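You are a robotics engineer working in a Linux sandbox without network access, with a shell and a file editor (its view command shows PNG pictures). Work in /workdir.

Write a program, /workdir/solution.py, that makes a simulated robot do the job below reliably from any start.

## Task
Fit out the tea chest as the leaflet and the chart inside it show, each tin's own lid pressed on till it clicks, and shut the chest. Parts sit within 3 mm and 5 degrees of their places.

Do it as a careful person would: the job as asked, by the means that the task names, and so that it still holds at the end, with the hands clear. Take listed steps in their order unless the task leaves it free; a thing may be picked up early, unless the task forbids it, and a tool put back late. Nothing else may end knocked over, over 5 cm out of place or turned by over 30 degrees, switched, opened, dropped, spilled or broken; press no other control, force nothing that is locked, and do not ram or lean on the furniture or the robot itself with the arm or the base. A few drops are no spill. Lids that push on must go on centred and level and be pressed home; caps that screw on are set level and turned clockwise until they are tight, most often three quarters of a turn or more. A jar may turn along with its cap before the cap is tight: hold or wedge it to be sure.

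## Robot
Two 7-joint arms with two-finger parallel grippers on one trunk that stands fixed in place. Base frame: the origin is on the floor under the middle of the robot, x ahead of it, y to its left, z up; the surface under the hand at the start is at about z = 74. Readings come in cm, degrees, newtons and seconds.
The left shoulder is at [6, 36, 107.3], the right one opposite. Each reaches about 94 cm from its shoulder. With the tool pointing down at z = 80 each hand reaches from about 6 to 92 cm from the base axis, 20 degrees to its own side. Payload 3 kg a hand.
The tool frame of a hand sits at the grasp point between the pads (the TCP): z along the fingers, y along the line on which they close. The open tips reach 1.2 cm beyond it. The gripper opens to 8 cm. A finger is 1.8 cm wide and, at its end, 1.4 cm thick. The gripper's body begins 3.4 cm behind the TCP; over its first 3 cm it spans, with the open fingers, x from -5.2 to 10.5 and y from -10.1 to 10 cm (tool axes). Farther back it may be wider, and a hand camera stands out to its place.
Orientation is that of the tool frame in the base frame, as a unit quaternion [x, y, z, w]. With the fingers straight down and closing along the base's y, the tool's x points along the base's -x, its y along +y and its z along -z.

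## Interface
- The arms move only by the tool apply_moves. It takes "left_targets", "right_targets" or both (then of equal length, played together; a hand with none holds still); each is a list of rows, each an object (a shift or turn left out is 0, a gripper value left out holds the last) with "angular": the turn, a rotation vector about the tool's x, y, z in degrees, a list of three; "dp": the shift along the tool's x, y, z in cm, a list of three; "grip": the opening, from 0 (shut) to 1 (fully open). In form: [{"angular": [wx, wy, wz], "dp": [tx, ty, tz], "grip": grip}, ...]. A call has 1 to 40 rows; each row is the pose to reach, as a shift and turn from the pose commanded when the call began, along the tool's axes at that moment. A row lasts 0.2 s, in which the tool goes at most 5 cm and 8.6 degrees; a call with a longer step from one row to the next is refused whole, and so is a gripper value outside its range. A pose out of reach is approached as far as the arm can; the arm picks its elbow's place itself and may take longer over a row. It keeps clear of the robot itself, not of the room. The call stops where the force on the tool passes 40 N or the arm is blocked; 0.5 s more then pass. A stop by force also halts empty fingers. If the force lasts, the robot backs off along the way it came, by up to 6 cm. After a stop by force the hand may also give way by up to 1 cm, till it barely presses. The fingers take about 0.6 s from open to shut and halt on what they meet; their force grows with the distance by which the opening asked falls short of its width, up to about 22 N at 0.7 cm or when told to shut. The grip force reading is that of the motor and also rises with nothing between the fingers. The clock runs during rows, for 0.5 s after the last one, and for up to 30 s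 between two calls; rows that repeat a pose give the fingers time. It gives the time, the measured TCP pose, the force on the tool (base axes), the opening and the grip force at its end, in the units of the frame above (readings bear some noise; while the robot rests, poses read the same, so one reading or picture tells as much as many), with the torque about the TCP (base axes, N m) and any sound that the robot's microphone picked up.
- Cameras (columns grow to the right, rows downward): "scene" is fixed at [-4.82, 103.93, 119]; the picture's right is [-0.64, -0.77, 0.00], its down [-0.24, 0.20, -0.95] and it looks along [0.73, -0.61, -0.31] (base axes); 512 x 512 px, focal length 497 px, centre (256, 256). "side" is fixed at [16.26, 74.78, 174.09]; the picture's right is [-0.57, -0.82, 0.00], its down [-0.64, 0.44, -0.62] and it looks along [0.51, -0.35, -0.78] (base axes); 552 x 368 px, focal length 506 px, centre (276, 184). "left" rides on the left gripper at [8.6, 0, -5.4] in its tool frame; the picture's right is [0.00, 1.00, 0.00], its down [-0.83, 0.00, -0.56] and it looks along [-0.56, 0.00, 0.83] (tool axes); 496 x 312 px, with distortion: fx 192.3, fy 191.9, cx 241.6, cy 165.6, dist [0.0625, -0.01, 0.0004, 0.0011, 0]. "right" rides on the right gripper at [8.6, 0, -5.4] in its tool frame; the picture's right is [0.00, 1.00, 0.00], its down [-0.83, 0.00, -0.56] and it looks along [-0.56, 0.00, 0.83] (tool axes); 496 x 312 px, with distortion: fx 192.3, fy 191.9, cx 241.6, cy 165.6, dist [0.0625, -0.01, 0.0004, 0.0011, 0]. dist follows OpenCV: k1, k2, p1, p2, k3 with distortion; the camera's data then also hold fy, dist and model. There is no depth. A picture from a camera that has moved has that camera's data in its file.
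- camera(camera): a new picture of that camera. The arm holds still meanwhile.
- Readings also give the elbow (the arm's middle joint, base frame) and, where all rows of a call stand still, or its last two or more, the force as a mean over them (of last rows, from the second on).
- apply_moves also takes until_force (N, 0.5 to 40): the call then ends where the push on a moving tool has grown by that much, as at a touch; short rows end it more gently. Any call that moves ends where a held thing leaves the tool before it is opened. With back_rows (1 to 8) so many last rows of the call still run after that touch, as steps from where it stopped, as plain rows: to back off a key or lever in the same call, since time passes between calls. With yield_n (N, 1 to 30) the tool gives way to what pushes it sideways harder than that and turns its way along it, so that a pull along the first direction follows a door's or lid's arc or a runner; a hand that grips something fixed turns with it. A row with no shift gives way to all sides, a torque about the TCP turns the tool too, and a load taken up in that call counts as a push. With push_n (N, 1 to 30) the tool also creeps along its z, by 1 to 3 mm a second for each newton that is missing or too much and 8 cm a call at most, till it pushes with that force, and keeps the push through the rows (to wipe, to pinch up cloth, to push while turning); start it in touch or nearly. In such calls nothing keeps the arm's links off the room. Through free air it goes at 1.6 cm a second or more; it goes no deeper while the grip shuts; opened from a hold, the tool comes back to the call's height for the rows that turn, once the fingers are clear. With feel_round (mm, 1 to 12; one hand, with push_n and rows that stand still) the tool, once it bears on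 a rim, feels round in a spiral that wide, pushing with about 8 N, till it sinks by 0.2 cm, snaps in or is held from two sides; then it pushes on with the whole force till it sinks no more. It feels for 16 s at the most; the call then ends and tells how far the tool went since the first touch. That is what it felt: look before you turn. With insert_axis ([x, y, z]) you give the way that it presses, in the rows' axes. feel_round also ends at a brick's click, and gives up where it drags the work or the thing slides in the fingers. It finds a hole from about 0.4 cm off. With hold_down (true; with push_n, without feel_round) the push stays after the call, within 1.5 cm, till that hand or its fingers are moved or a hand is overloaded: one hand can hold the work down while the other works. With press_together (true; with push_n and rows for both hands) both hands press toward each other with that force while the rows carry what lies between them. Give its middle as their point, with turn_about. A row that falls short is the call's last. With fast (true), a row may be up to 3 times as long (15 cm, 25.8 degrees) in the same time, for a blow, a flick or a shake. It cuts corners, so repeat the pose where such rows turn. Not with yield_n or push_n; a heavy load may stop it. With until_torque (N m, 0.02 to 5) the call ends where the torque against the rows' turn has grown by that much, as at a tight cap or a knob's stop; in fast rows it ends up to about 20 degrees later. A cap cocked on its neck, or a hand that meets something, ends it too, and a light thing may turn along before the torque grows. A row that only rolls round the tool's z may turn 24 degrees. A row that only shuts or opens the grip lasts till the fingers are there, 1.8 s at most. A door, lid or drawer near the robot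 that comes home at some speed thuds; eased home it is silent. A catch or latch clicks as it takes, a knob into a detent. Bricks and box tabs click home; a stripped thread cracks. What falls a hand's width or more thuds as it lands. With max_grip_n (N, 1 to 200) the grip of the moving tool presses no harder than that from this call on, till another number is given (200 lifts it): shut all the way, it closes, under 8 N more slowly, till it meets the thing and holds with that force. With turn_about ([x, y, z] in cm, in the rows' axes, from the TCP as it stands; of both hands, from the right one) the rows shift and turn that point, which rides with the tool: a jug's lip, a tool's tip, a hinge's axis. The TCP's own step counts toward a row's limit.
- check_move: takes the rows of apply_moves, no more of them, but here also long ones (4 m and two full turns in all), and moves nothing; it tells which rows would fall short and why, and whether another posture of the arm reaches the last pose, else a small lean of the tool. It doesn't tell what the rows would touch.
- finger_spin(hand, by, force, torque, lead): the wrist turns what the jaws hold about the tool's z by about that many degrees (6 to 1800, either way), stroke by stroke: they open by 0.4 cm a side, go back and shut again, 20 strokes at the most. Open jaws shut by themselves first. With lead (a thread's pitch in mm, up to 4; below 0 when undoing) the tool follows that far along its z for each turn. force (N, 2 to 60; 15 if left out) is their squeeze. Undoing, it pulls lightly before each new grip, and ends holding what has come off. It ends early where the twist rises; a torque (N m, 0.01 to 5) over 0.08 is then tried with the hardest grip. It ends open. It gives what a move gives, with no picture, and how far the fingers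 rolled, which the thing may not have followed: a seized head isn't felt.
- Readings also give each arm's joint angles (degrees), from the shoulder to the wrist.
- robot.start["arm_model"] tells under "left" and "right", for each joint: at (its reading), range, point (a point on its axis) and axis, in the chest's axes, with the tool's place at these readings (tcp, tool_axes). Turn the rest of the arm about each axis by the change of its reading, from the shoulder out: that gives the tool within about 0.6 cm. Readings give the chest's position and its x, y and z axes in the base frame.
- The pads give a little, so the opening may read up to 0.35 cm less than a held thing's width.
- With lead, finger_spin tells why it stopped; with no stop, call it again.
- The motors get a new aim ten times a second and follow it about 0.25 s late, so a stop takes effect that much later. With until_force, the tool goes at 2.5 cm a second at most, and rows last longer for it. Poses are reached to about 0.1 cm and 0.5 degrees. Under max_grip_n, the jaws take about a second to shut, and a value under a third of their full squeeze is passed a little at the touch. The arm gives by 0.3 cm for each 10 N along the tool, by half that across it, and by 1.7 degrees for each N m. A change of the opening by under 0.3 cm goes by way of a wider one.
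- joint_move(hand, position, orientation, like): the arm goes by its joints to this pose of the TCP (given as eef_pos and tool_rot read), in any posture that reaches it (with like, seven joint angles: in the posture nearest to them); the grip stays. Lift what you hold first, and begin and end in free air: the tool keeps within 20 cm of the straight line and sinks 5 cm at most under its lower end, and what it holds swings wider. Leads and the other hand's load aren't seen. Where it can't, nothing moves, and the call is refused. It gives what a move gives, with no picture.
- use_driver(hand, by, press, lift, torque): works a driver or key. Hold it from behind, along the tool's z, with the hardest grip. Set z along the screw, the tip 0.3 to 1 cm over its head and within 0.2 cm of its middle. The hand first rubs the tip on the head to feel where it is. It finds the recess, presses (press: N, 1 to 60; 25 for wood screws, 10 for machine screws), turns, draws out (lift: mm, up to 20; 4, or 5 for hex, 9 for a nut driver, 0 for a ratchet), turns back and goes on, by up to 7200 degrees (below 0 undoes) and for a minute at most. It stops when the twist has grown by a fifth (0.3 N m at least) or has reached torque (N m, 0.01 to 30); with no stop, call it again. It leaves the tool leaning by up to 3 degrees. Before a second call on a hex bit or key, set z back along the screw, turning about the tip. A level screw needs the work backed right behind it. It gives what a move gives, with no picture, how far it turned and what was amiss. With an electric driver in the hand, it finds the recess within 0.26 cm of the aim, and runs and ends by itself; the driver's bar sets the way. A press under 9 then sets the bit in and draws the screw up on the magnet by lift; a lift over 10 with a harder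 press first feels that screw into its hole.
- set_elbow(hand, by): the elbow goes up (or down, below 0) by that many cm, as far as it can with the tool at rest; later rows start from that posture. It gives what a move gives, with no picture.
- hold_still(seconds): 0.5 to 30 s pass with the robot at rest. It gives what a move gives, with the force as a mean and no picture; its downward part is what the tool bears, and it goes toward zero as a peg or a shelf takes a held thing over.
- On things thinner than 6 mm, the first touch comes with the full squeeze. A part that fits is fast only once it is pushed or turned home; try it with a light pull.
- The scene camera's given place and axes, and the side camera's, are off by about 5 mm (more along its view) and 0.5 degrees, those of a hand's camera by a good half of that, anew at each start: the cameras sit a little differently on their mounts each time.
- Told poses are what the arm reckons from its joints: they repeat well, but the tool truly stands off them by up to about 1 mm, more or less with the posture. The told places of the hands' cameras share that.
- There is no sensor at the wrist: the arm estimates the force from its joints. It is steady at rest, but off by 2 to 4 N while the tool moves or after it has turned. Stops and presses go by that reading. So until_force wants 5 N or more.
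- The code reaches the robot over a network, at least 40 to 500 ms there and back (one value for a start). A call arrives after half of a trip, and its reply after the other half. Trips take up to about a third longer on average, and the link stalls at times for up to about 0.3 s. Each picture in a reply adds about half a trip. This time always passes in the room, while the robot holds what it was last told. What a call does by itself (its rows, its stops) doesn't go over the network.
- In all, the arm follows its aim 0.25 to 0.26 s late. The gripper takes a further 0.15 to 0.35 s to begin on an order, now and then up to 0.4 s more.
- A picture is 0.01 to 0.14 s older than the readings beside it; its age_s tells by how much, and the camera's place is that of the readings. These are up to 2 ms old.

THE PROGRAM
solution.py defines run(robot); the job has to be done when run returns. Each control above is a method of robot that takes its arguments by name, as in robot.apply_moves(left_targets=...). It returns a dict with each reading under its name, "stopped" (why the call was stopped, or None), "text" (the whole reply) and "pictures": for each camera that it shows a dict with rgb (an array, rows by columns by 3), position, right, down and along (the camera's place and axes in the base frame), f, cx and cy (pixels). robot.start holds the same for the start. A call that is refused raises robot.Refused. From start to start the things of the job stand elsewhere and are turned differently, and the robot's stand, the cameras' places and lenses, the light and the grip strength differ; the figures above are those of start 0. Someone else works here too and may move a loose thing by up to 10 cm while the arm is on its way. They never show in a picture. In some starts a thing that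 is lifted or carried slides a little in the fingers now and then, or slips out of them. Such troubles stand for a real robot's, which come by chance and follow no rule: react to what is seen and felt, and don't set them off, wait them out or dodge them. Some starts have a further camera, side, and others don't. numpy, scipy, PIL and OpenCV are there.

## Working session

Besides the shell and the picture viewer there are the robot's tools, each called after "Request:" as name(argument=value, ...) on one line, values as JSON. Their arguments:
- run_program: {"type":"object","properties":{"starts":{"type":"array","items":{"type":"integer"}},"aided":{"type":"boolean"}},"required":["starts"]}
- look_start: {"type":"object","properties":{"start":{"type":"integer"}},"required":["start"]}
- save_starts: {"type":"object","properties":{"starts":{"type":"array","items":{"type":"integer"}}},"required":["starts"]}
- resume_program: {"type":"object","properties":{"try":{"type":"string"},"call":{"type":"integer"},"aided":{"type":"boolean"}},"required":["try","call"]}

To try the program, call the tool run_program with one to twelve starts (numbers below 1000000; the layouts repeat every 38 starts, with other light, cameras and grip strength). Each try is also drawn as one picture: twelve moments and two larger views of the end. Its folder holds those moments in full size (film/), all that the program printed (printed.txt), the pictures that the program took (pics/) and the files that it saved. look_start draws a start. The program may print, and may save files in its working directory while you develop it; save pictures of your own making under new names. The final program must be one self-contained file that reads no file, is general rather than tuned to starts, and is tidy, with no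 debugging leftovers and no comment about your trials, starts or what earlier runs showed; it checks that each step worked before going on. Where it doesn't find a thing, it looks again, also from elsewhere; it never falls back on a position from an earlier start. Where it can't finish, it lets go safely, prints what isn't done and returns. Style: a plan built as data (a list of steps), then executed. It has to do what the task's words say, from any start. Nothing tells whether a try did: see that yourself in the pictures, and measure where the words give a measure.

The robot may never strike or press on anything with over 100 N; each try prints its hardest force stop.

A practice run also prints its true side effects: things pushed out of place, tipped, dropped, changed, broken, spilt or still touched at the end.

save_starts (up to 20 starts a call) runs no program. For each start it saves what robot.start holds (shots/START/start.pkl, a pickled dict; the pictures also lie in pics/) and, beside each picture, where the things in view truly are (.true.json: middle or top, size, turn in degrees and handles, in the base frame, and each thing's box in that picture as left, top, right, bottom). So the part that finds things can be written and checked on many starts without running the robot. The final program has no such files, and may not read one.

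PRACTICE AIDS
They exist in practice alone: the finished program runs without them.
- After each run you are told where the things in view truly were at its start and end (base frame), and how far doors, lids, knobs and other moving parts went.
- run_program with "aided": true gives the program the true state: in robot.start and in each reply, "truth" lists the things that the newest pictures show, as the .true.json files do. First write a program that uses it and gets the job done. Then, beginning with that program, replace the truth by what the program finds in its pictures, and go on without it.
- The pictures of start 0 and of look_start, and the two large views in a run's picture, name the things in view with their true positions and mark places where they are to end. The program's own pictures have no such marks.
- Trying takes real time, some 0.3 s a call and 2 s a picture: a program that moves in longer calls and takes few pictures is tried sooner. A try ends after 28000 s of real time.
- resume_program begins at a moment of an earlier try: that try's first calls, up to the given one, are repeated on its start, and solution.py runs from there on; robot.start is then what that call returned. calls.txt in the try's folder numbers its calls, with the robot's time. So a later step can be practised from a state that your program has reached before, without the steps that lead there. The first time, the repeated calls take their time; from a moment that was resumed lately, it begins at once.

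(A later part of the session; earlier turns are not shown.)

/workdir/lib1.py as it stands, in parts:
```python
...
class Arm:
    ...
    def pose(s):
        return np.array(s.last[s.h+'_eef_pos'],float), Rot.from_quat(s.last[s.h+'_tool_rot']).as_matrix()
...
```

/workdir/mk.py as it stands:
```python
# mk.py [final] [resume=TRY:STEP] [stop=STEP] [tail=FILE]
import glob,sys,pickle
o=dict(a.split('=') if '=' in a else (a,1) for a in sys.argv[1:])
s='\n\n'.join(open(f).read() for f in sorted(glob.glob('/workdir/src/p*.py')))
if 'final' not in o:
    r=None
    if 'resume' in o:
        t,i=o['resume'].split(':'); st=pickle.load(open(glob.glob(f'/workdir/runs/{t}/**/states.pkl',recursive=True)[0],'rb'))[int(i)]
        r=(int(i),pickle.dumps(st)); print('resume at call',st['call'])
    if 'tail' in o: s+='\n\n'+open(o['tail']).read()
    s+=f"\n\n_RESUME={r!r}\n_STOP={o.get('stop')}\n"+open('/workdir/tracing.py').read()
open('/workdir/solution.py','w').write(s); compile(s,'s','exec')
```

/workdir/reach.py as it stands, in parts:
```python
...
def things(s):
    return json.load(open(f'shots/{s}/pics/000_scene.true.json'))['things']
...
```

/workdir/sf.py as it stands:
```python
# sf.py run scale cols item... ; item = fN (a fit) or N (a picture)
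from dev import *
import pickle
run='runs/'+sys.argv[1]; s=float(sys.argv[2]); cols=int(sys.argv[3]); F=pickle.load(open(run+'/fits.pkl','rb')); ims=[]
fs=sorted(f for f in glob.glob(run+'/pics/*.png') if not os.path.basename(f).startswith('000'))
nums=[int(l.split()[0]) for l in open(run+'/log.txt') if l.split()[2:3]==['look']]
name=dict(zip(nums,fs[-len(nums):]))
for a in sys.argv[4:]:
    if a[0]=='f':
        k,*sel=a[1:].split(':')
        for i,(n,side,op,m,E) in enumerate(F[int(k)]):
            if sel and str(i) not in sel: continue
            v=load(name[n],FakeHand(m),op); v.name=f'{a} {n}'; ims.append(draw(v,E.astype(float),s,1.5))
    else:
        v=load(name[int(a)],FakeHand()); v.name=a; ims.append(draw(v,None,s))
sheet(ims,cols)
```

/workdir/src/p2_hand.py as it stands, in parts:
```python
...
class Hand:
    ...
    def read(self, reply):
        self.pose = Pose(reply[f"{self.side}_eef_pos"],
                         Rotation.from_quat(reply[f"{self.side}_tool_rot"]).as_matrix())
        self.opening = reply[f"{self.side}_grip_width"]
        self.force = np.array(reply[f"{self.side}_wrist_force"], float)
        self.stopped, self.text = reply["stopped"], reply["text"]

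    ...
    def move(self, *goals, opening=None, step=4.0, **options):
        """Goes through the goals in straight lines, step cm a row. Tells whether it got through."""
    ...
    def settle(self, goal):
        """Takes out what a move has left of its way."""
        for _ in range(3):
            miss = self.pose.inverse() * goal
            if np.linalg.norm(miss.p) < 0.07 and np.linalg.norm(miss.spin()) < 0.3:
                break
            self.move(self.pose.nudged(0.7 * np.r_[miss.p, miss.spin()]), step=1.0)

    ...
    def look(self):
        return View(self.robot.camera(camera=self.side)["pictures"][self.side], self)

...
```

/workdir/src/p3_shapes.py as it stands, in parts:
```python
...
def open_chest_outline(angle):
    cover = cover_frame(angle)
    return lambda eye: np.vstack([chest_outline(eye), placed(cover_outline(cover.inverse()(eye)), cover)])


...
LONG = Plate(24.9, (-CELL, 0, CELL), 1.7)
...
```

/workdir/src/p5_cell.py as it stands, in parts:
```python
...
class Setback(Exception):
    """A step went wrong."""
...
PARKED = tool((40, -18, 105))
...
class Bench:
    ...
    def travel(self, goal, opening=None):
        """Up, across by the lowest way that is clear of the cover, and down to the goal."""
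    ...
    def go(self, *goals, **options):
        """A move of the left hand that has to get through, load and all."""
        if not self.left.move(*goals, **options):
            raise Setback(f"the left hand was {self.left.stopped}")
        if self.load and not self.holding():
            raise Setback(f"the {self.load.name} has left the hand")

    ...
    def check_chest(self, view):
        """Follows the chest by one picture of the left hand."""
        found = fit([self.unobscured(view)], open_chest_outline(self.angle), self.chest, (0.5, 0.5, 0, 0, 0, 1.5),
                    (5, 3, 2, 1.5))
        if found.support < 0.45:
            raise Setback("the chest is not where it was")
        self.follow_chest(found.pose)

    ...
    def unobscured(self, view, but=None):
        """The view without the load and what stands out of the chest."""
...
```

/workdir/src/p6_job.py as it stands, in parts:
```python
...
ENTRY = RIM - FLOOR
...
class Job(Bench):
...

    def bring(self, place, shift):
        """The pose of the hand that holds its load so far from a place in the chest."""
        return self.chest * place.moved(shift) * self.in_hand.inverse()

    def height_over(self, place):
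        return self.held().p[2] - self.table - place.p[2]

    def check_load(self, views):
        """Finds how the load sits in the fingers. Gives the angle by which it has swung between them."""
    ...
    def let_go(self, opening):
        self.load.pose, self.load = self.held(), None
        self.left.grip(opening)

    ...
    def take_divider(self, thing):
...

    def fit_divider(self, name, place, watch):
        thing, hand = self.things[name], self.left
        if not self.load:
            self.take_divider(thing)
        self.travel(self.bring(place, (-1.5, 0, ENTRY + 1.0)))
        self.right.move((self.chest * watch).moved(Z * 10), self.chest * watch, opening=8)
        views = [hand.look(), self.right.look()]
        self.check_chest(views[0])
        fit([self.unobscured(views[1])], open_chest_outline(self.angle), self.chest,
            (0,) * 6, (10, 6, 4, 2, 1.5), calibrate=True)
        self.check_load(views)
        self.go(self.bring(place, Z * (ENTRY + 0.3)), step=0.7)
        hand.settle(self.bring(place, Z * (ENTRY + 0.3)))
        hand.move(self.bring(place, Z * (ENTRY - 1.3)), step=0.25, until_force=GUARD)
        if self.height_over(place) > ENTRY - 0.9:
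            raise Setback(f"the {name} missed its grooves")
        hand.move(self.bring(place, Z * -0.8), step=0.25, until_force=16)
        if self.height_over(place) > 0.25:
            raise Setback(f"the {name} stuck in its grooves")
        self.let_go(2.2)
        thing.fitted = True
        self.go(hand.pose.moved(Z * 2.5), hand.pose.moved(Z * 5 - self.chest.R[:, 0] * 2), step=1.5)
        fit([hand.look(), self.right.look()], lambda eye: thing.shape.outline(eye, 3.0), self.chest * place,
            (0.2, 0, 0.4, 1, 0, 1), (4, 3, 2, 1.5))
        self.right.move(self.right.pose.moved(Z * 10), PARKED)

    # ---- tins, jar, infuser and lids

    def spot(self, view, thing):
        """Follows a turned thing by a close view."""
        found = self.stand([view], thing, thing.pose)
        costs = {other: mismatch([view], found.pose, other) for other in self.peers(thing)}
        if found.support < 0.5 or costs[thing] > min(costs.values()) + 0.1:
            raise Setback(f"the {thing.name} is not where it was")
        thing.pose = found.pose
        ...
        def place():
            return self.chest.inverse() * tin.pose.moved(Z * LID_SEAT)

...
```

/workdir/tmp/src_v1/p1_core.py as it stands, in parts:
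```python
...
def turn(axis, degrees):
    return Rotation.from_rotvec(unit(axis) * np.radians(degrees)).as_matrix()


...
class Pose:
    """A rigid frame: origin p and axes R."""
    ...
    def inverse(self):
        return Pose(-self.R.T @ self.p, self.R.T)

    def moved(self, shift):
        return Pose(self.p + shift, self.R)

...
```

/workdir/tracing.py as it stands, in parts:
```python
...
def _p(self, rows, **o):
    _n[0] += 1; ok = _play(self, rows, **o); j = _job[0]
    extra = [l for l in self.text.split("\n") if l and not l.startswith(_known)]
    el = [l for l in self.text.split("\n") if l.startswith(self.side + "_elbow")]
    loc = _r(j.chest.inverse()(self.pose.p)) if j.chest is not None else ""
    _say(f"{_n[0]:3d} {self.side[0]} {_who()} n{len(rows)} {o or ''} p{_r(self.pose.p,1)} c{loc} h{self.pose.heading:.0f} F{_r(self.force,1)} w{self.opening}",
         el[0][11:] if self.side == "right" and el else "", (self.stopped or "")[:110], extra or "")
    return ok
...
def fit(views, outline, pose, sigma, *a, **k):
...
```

View /workdir/tmp/a.png

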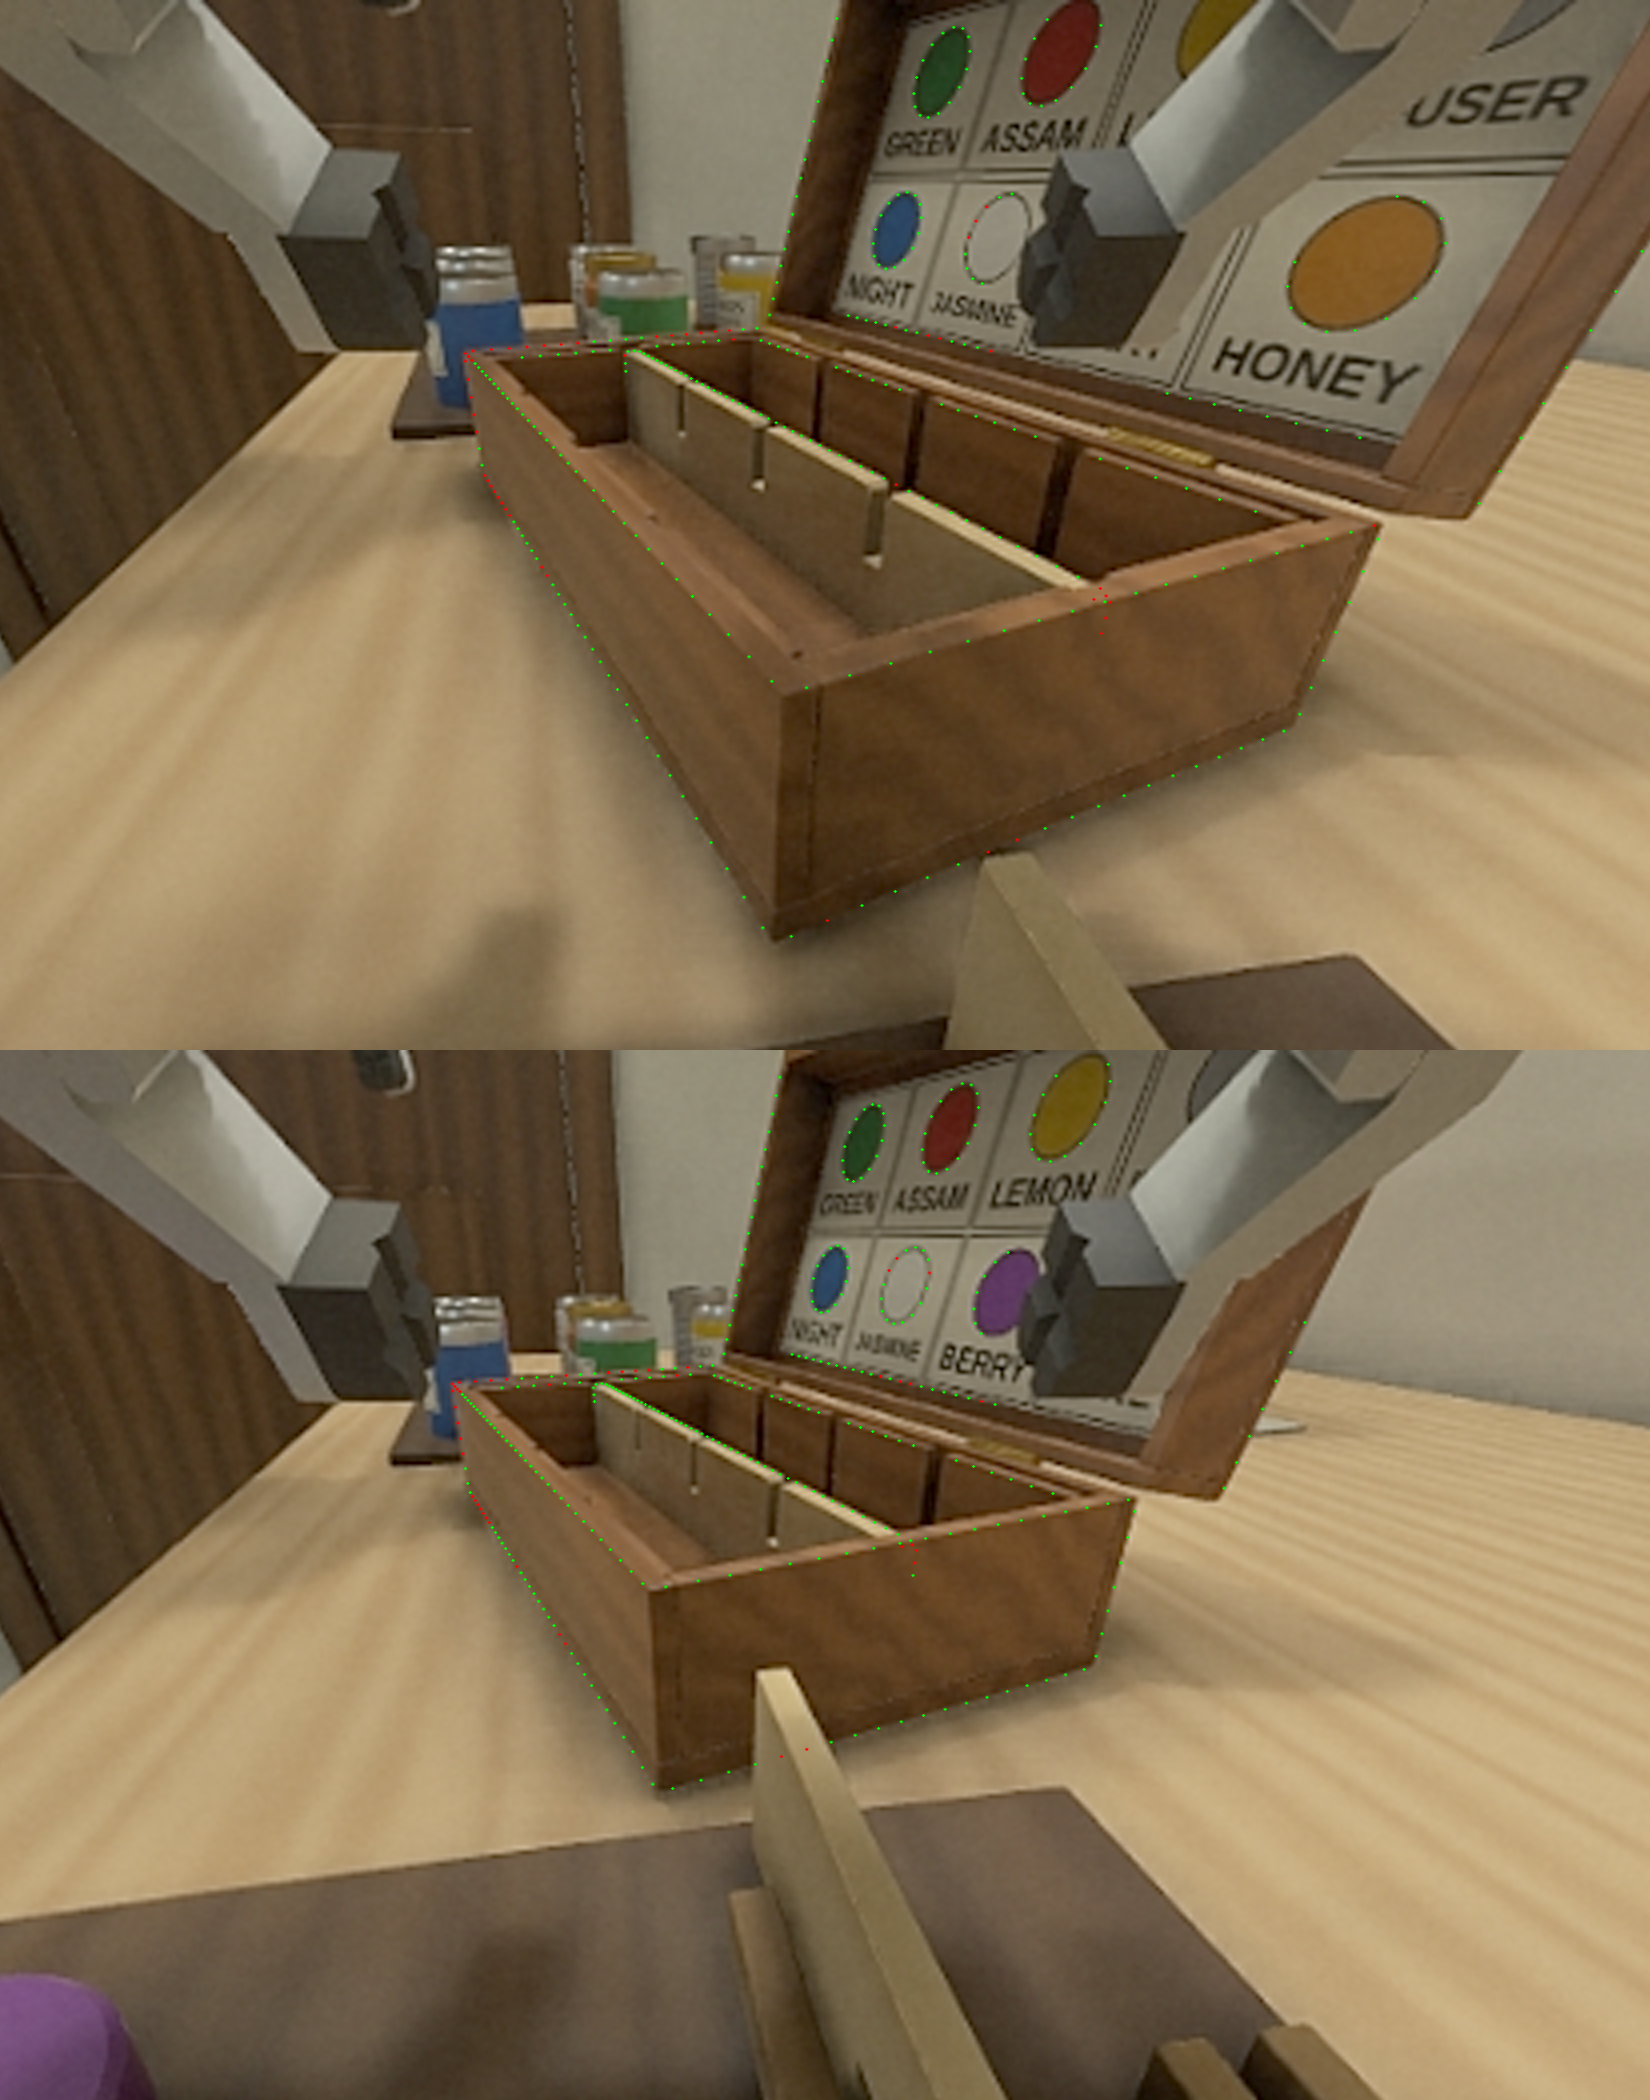

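```bash
cd /workdir; grep -E "check_load" runs/011_start0/log.txt | awk 'NR%11==0' | cut -c1-160 | head -4; python sf.py 011_start0 7 1 f12:1; python - <<'E'
import cv2
a=cv2.imread('/workdir/tmp/a.png'); cv2.imwrite('/workdir/tmp/b.png',a[250:850,1100:2200])
E
python sf.py 010_start0 5 1 f16:1;  python - <<'E'
import cv2,numpy as np
a=cv2.imread('/workdir/tmp/a.png')[100:900,400:2200]; b=cv2.imread('/workdir/tmp/b.png'); b=cv2.resize(b,(1800,982),interpolation=cv2.INTER_CUBIC); cv2.imwrite('/workdir/tmp/a.png',np.vstack([b,a]))
E
```

```text
      fit#34 check_load<measure<experiment [145, 146] d[0.0, 0.0, -0.01] r[-0.1, -0.0, -0.0] -> [70.55, 32.9, 83.7] -166.5 s0.86 n118 Traceback (most recent call last):
  File "/workdir/sf.py", line 16, in <module>
    sheet(ims,cols)
    ~~~~~^^^^^^^^^^
  File "/workdir/dev.py", line 36, in sheet
    H=max(i.shape[0] for i in ims); W=max(i.shape[1] for i in ims)
ValueError: max() iterable argument is empty
```

View /workdir/tmp/a.png

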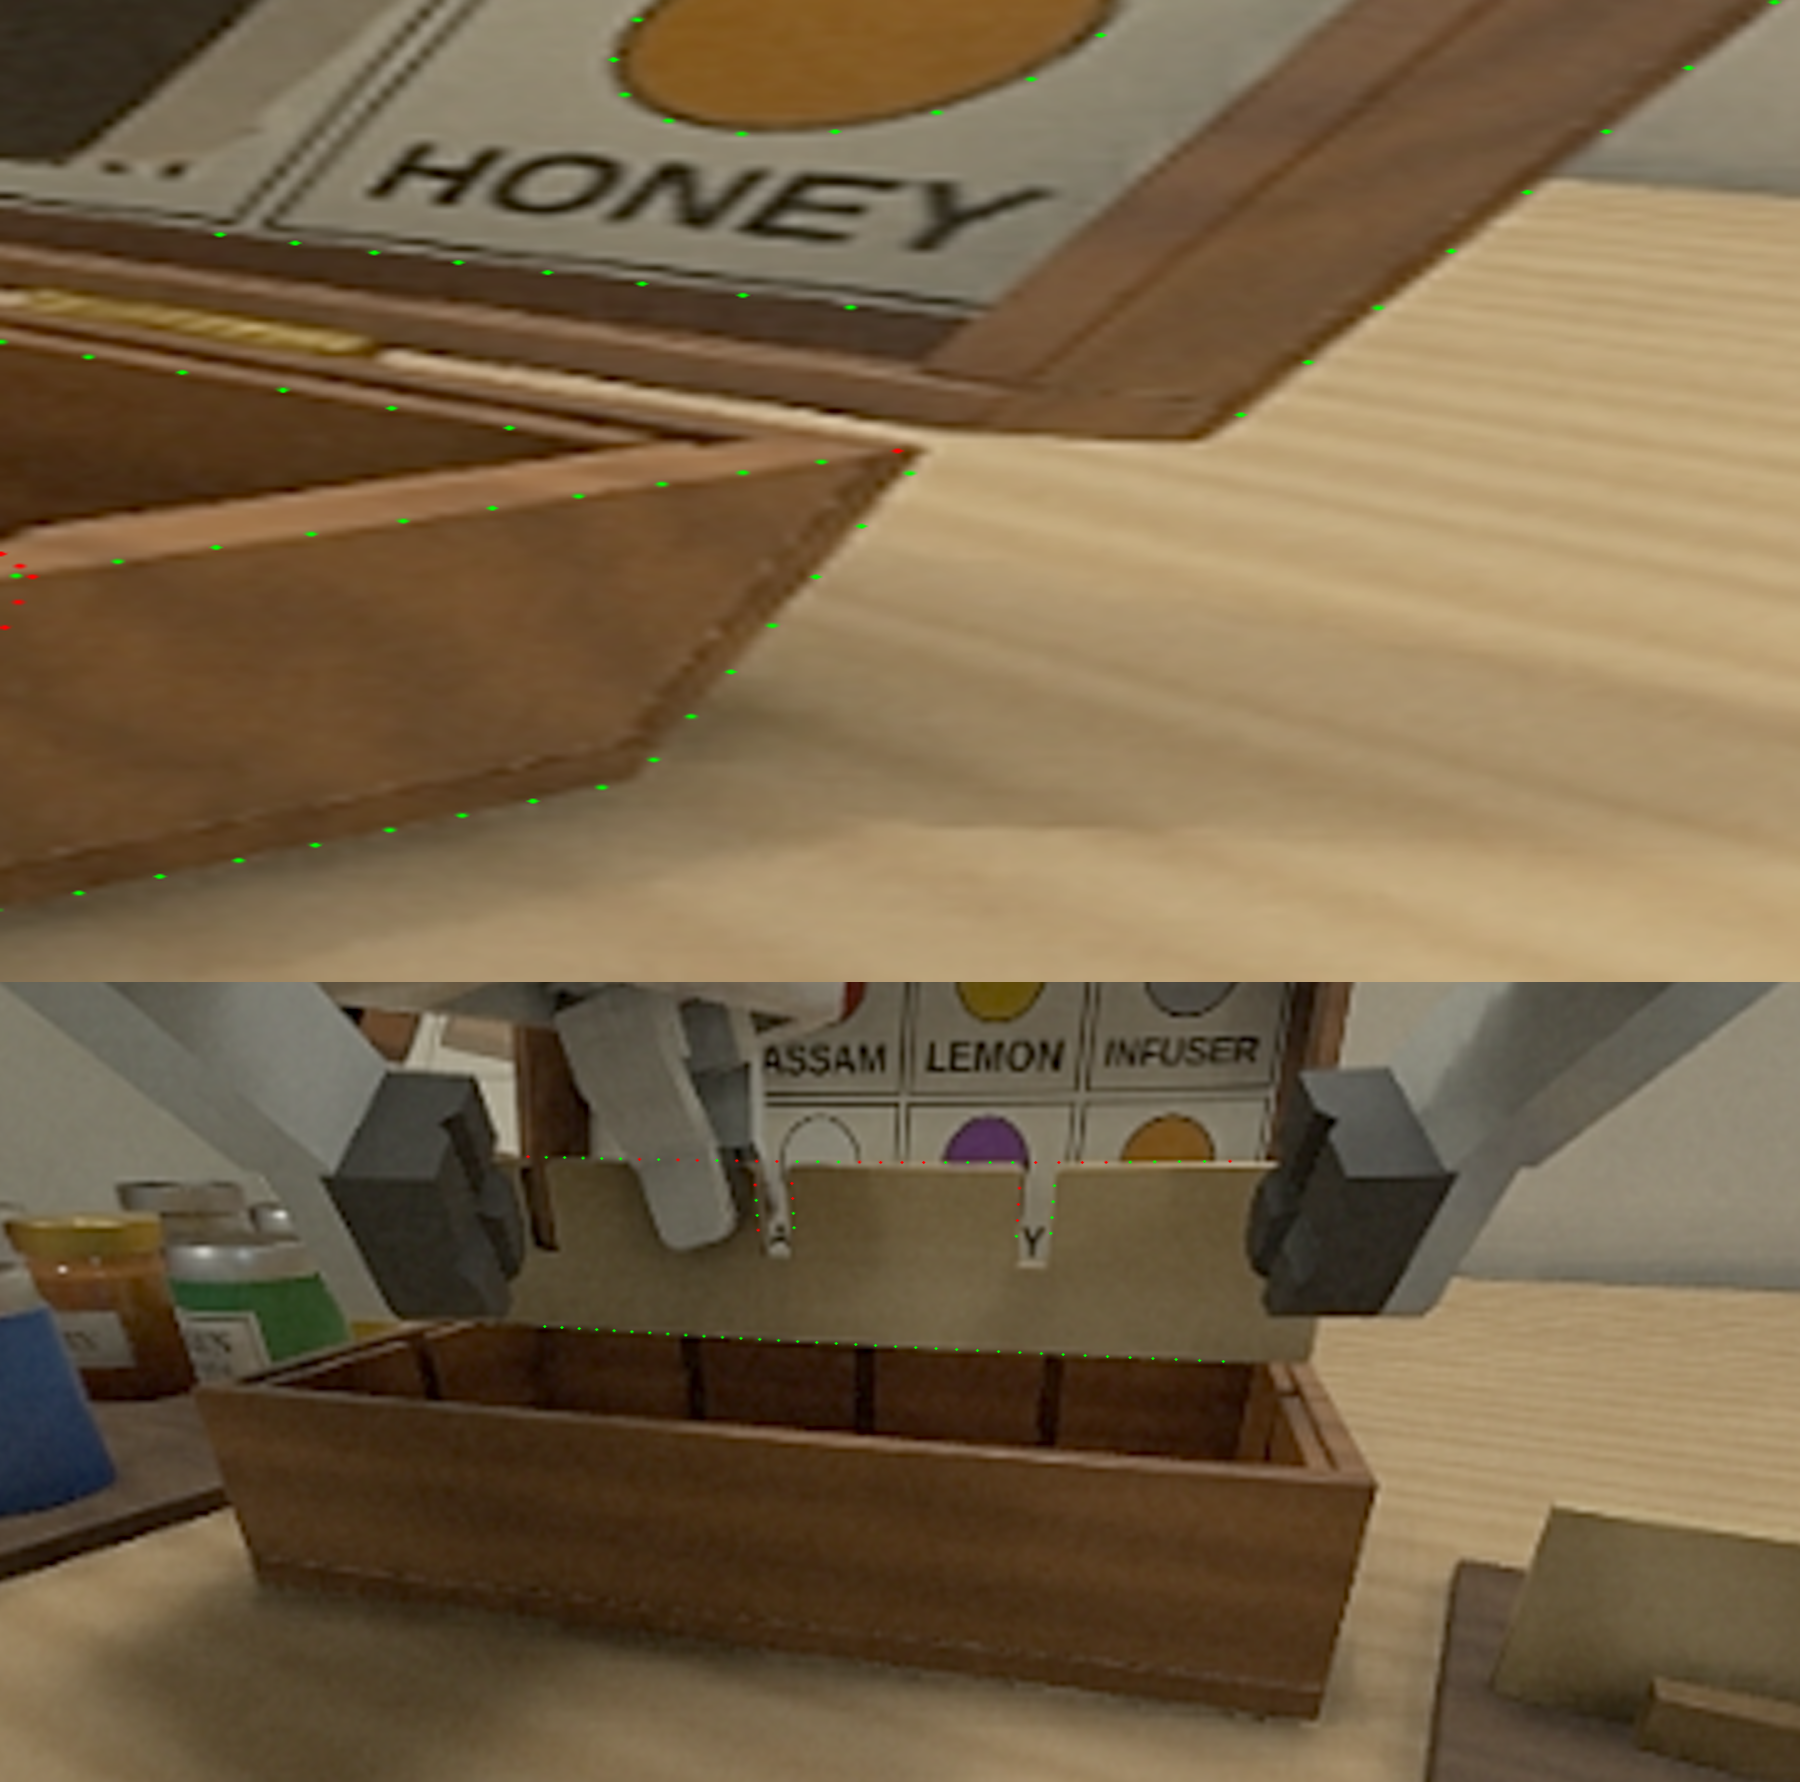

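```bash
cd /workdir; python sf.py 011_start0 10 1 f34:1; python - <<'E'
import cv2
a=cv2.imread('/workdir/tmp/a.png'); cv2.imwrite('/workdir/tmp/a.png',a[350:1150,1600:3100])
E
```

```text
(no output)
```

View /workdir/tmp/a.png

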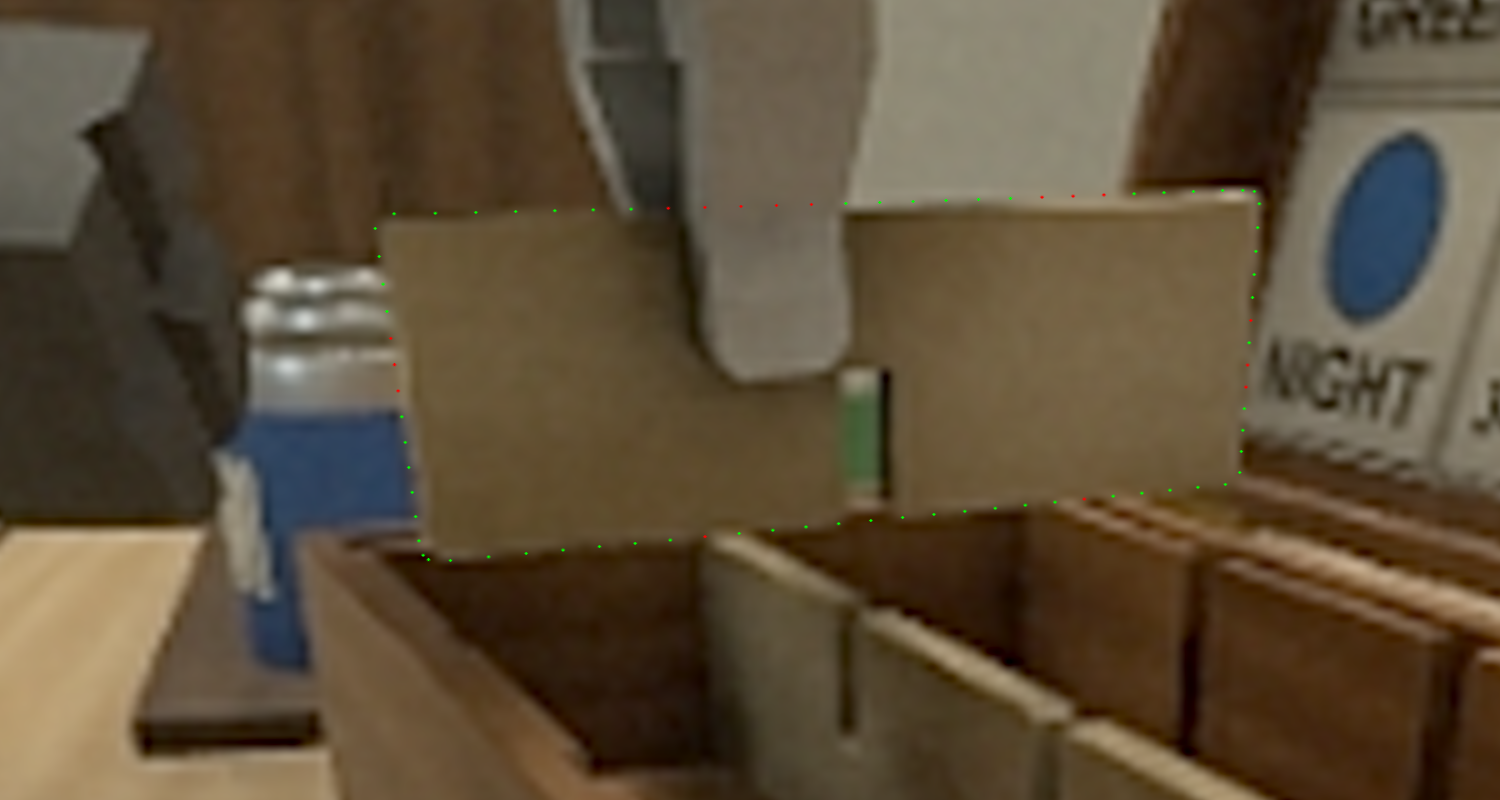

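```bash
cd /workdir; python - <<'E'
s=open('src/p6_job.py').read()
a=s.index('    def fit_divider'); b=s.index('    # ---- tins')
s=s[:a]+'''    def watch_divider(self):
        """Both cameras find the chest and the divider. Gives the angle by which that has swung."""
        views = [self.left.look(), self.right.look()]
        self.check_chest(views[0])
        fit([self.unobscured(views[1])], open_chest_outline(self.angle), self.chest, (0,) * 6, (10, 6, 4, 2, 1.5),
            calibrate=True)
        return self.check_load(views)

    def fit_divider(self, name, place, watch):
        """The near corner goes into its groove first and up to the groove's end; then the far one is lowered."""
        thing, hand = self.things[name], self.left
        corner = Pose(Y * thing.shape.length / 2)

        def slanted(ahead, height, rise):
            slant = turn(X, -np.degrees(rise / thing.shape.length))
            return self.bring(place * corner * Pose((0, ahead, height), slant) * corner.inverse())

        if not self.load:
            self.take_divider(thing)
        self.travel(self.bring(place.moved((-1, 0, ENTRY + 0.9))))
        self.right.move((self.chest * watch).moved(Z * 10), self.chest * watch, opening=0 if thing.shape is LONG else 8)
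        self.watch_divider()
        self.go(slanted(-0.15, ENTRY + 0.3, 1.1), step=0.7)
        hand.settle(slanted(-0.15, ENTRY + 0.3, 1.1))
        hand.move(slanted(-0.15, ENTRY - 0.5, 1.1), slanted(0.2, ENTRY - 0.55, 1.1), slanted(0.2, ENTRY - 0.6, 1.1),
                  slanted(0.2, ENTRY - 0.7, 0), slanted(0.1, ENTRY - 1.1, 0), step=0.15, until_force=14)
        swung = self.watch_divider()
        if abs(np.radians(swung)) * thing.shape.length > 0.7 or self.height_over(place) > ENTRY - 0.6:
            raise Setback(f"the {name} missed its grooves")
        here = hand.pose
        hand.move(here.moved(Z * -(self.height_over(place) + 0.8)), step=0.25, until_force=18)
        if self.height_over(place) > 0.25:
            raise Setback(f"the {name} stuck in its grooves")
        self.let_go(2.2)
        thing.fitted = True
        self.go(hand.pose.moved(Z * 2.5), hand.pose.moved(Z * 5 - self.chest.R[:, 0] * 2), step=1.5)
        self.right.move(self.right.pose.moved(Z * 10), PARKED)

'''+s[b:]
s=s.replace('''    def bring(self, place, shift):
        """The pose of the hand that holds its load so far from a place in the chest."""
        return self.chest * place.moved(shift) * self.in_hand.inverse()
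''','''    def bring(self, place, shift=0):
        """The pose of the hand that holds its load at a place in the chest, or so far from it."""
        return self.chest * place.moved(shift) * self.in_hand.inverse()
''')
open('src/p6_job.py','w').write(s)
s=open('tracing.py').read()
s=s.replace('''[l for l in self.text.split("\\n") if l and not l.startswith(_known)]''','''[l for l in self.text.split("\\n") if l and not l.startswith(_known) and not l.startswith("stopped in")]''').replace('(self.stopped or "")[:110]','(self.stopped or "").replace("the force on the tool changed by as much as was asked; the commanded pose now lies on the row\'s line, as far along as the tool got", "F")')
open('tracing.py','w').write(s)
E
python mk.py resume=010_start0:2
```

```text
resume at call 41
```

Request:
run_program(starts=[0])

```text
start 0: the program ran to its end; ended at 48 s after 26 calls; force stops 0; side effects: none; picture: runs/013_start0/film.png
truly, at the start (base frame, cm): tea chest middle [74.0, 27.5, 76.7], turned -77.0 degrees; long divider middle [87.5, -3.9, 76.9], turned -92.0 degrees; short divider middle [82.8, 3.8, 76.9], turned -92.0 degrees; short divider middle [82.3, -11.2, 76.9], turned -92.0 degrees; short divider middle [77.5, -3.6, 76.9], turned -92.0 degrees; green tea tin middle [73.1, 49.5, 78.0], turned -102.0 degrees; red tea tin middle [63.6, 66.4, 78.0], turned -88.0 degrees; yellow tea tin middle [81.9, 58.3, 78.0], turned -74.0 degrees; blue tea tin middle [64.1, 49.2, 78.0], turned -102.0 degrees; white tea tin middle [72.6, 66.6, 78.0], turned -88.0 degrees; purple tea tin middle [63.9, 57.8, 78.0], turned -74.0 degrees; tea infuser middle [81.6, 66.9, 78.2], turned -178.0 degrees; small honey jar middle [72.9, 58.0, 78.1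], turned -88.0 degrees; green tin lid middle [70.8, -3.3, 75.6], turned 178.0 degrees; red tin lid middle [61.9, -12.2, 75.6], turned 178.0 degrees; yellow tin lid middle [62.6, 6.2, 75.6], turned 178.0 degrees
truly, at the end (base frame, cm): tea chest middle [74.0, 27.5, 76.7], turned -77.0 degrees; long divider middle [87.5, -3.9, 76.9], turned -92.0 degrees; short divider middle [82.8, 3.8, 76.9], turned -92.0 degrees; short divider middle [82.3, -11.2, 76.9], turned -92.0 degrees; short divider middle [77.5, -3.6, 76.9], turned -92.0 degrees; green tea tin middle [73.1, 49.5, 78.0], turned -102.0 degrees; red tea tin middle [63.6, 66.4, 78.0], turned -88.0 degrees; yellow tea tin middle [81.9, 58.3, 78.0], turned -74.0 degrees; blue tea tin middle [64.1, 49.2, 78.0], turned -102.0 degrees; white tea tin middle [72.6, 66.6, 78.0], turned -88.0 degrees; purple tea tin middle [63.9, 57.8, 78.0], turned -74.0 degrees; tea infuser middle [81.6, 66.9, 78.2], turned -178.0 degrees; small honey jar middle [72.9, 58.0, 78.1], turned -88.0 degrees; green tin lid middle [70.8, -3.3, 75.6], turned 178.0 degrees; red tin lid middle [61.9, -12.2, 75.6], turned 178.0 degrees; yellow tin lid middle [62.6, 6.2, 75.6], turned 178.0 degrees
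Trying to fit the long divider: the long divider is not where it was.
Trying to fit the long divider: the long divider is not where it was.
Not done: fit the long divider; fit the second short divider; fit the third short divider; fit the first short divider; push the tray back; fill cell 1 of the back row; fill cell 2 of the back row; fill cell 3 of the back row; fill cell 4 of the back row; fill cell 1 of the front row; fill cell 2 of the front row; fill cell 3 of the front row; fill cell 4 of the front row; press the green lid on; press the red lid on; press the yellow lid on; press the blue lid on; press the white lid on; press the purple lid on
```

```bash
cd /workdir; python mk.py
```

```text
(no output)
```

Request:
run_program(starts=[0])

```text
start 0: the program ran to its end; ended at 780 s after 444 calls; force stops 0; side effects: none; picture: runs/014_start0/film.png
truly, at the start (base frame, cm): tea chest middle [74.0, 27.5, 76.7], turned -77.0 degrees; long divider middle [87.5, -3.9, 76.9], turned -92.0 degrees; short divider middle [82.8, 3.8, 76.9], turned -92.0 degrees; short divider middle [82.3, -11.2, 76.9], turned -92.0 degrees; short divider middle [77.5, -3.6, 76.9], turned -92.0 degrees; green tea tin middle [73.1, 49.5, 78.0], turned -102.0 degrees; red tea tin middle [63.6, 66.4, 78.0], turned -88.0 degrees; yellow tea tin middle [81.9, 58.3, 78.0], turned -74.0 degrees; blue tea tin middle [64.1, 49.2, 78.0], turned -102.0 degrees; white tea tin middle [72.6, 66.6, 78.0], turned -88.0 degrees; purple tea tin middle [63.9, 57.8, 78.0], turned -74.0 degrees; tea infuser middle [81.6, 66.9, 78.2], turned -178.0 degrees; small honey jar middle [72.9, 58.0, 78.1], turned -88.0 degrees; green tin lid middle [70.8, -3.3, 75.6],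 turned 178.0 degrees; red tin lid middle [61.9, -12.2, 75.6], turned 178.0 degrees; yellow tin lid middle [62.6, 6.2, 75.6], turned 178.0 degrees
truly, at the end (base frame, cm): tea chest middle [74.0, 27.5, 76.7], turned -77.0 degrees; long divider middle [74.0, 27.5, 77.0], turned -77.0 degrees; short divider middle [72.6, 33.6, 77.0], turned 13.0 degrees; short divider middle [74.0, 27.5, 77.0], turned 13.0 degrees; short divider middle [75.4, 21.4, 77.0], turned 13.0 degrees; green tea tin middle [75.2, 37.4, 78.1], turned -73.0 degrees; red tea tin middle [76.3, 31.2, 78.1], turned -77.0 degrees; yellow tea tin middle [77.9, 25.0, 78.1], turned -75.0 degrees; blue tea tin middle [69.2, 36.0, 78.1], turned -76.0 degrees; white tea tin middle [70.5, 29.9, 78.1], turned -75.0 degrees; purple tea tin middle [71.9, 23.8, 78.1], turned -79.0 degrees; tea infuser middle [79.2, 19.1, 78.3], turned 164.0 degrees; small honey jar middle [73.2, 17.8, 78.2], turned -77.0 degrees; green tin lid middle [75.2, 37.4, 80.9], turned -116.0 degrees; red tin lid middle [76.3, 31.2, 80.9], turned -109.0 degrees; yellow tin lid middle [77.9, 25.0, 80.9], turned 159.0 degrees
The tea chest is fitted out and shut.
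```

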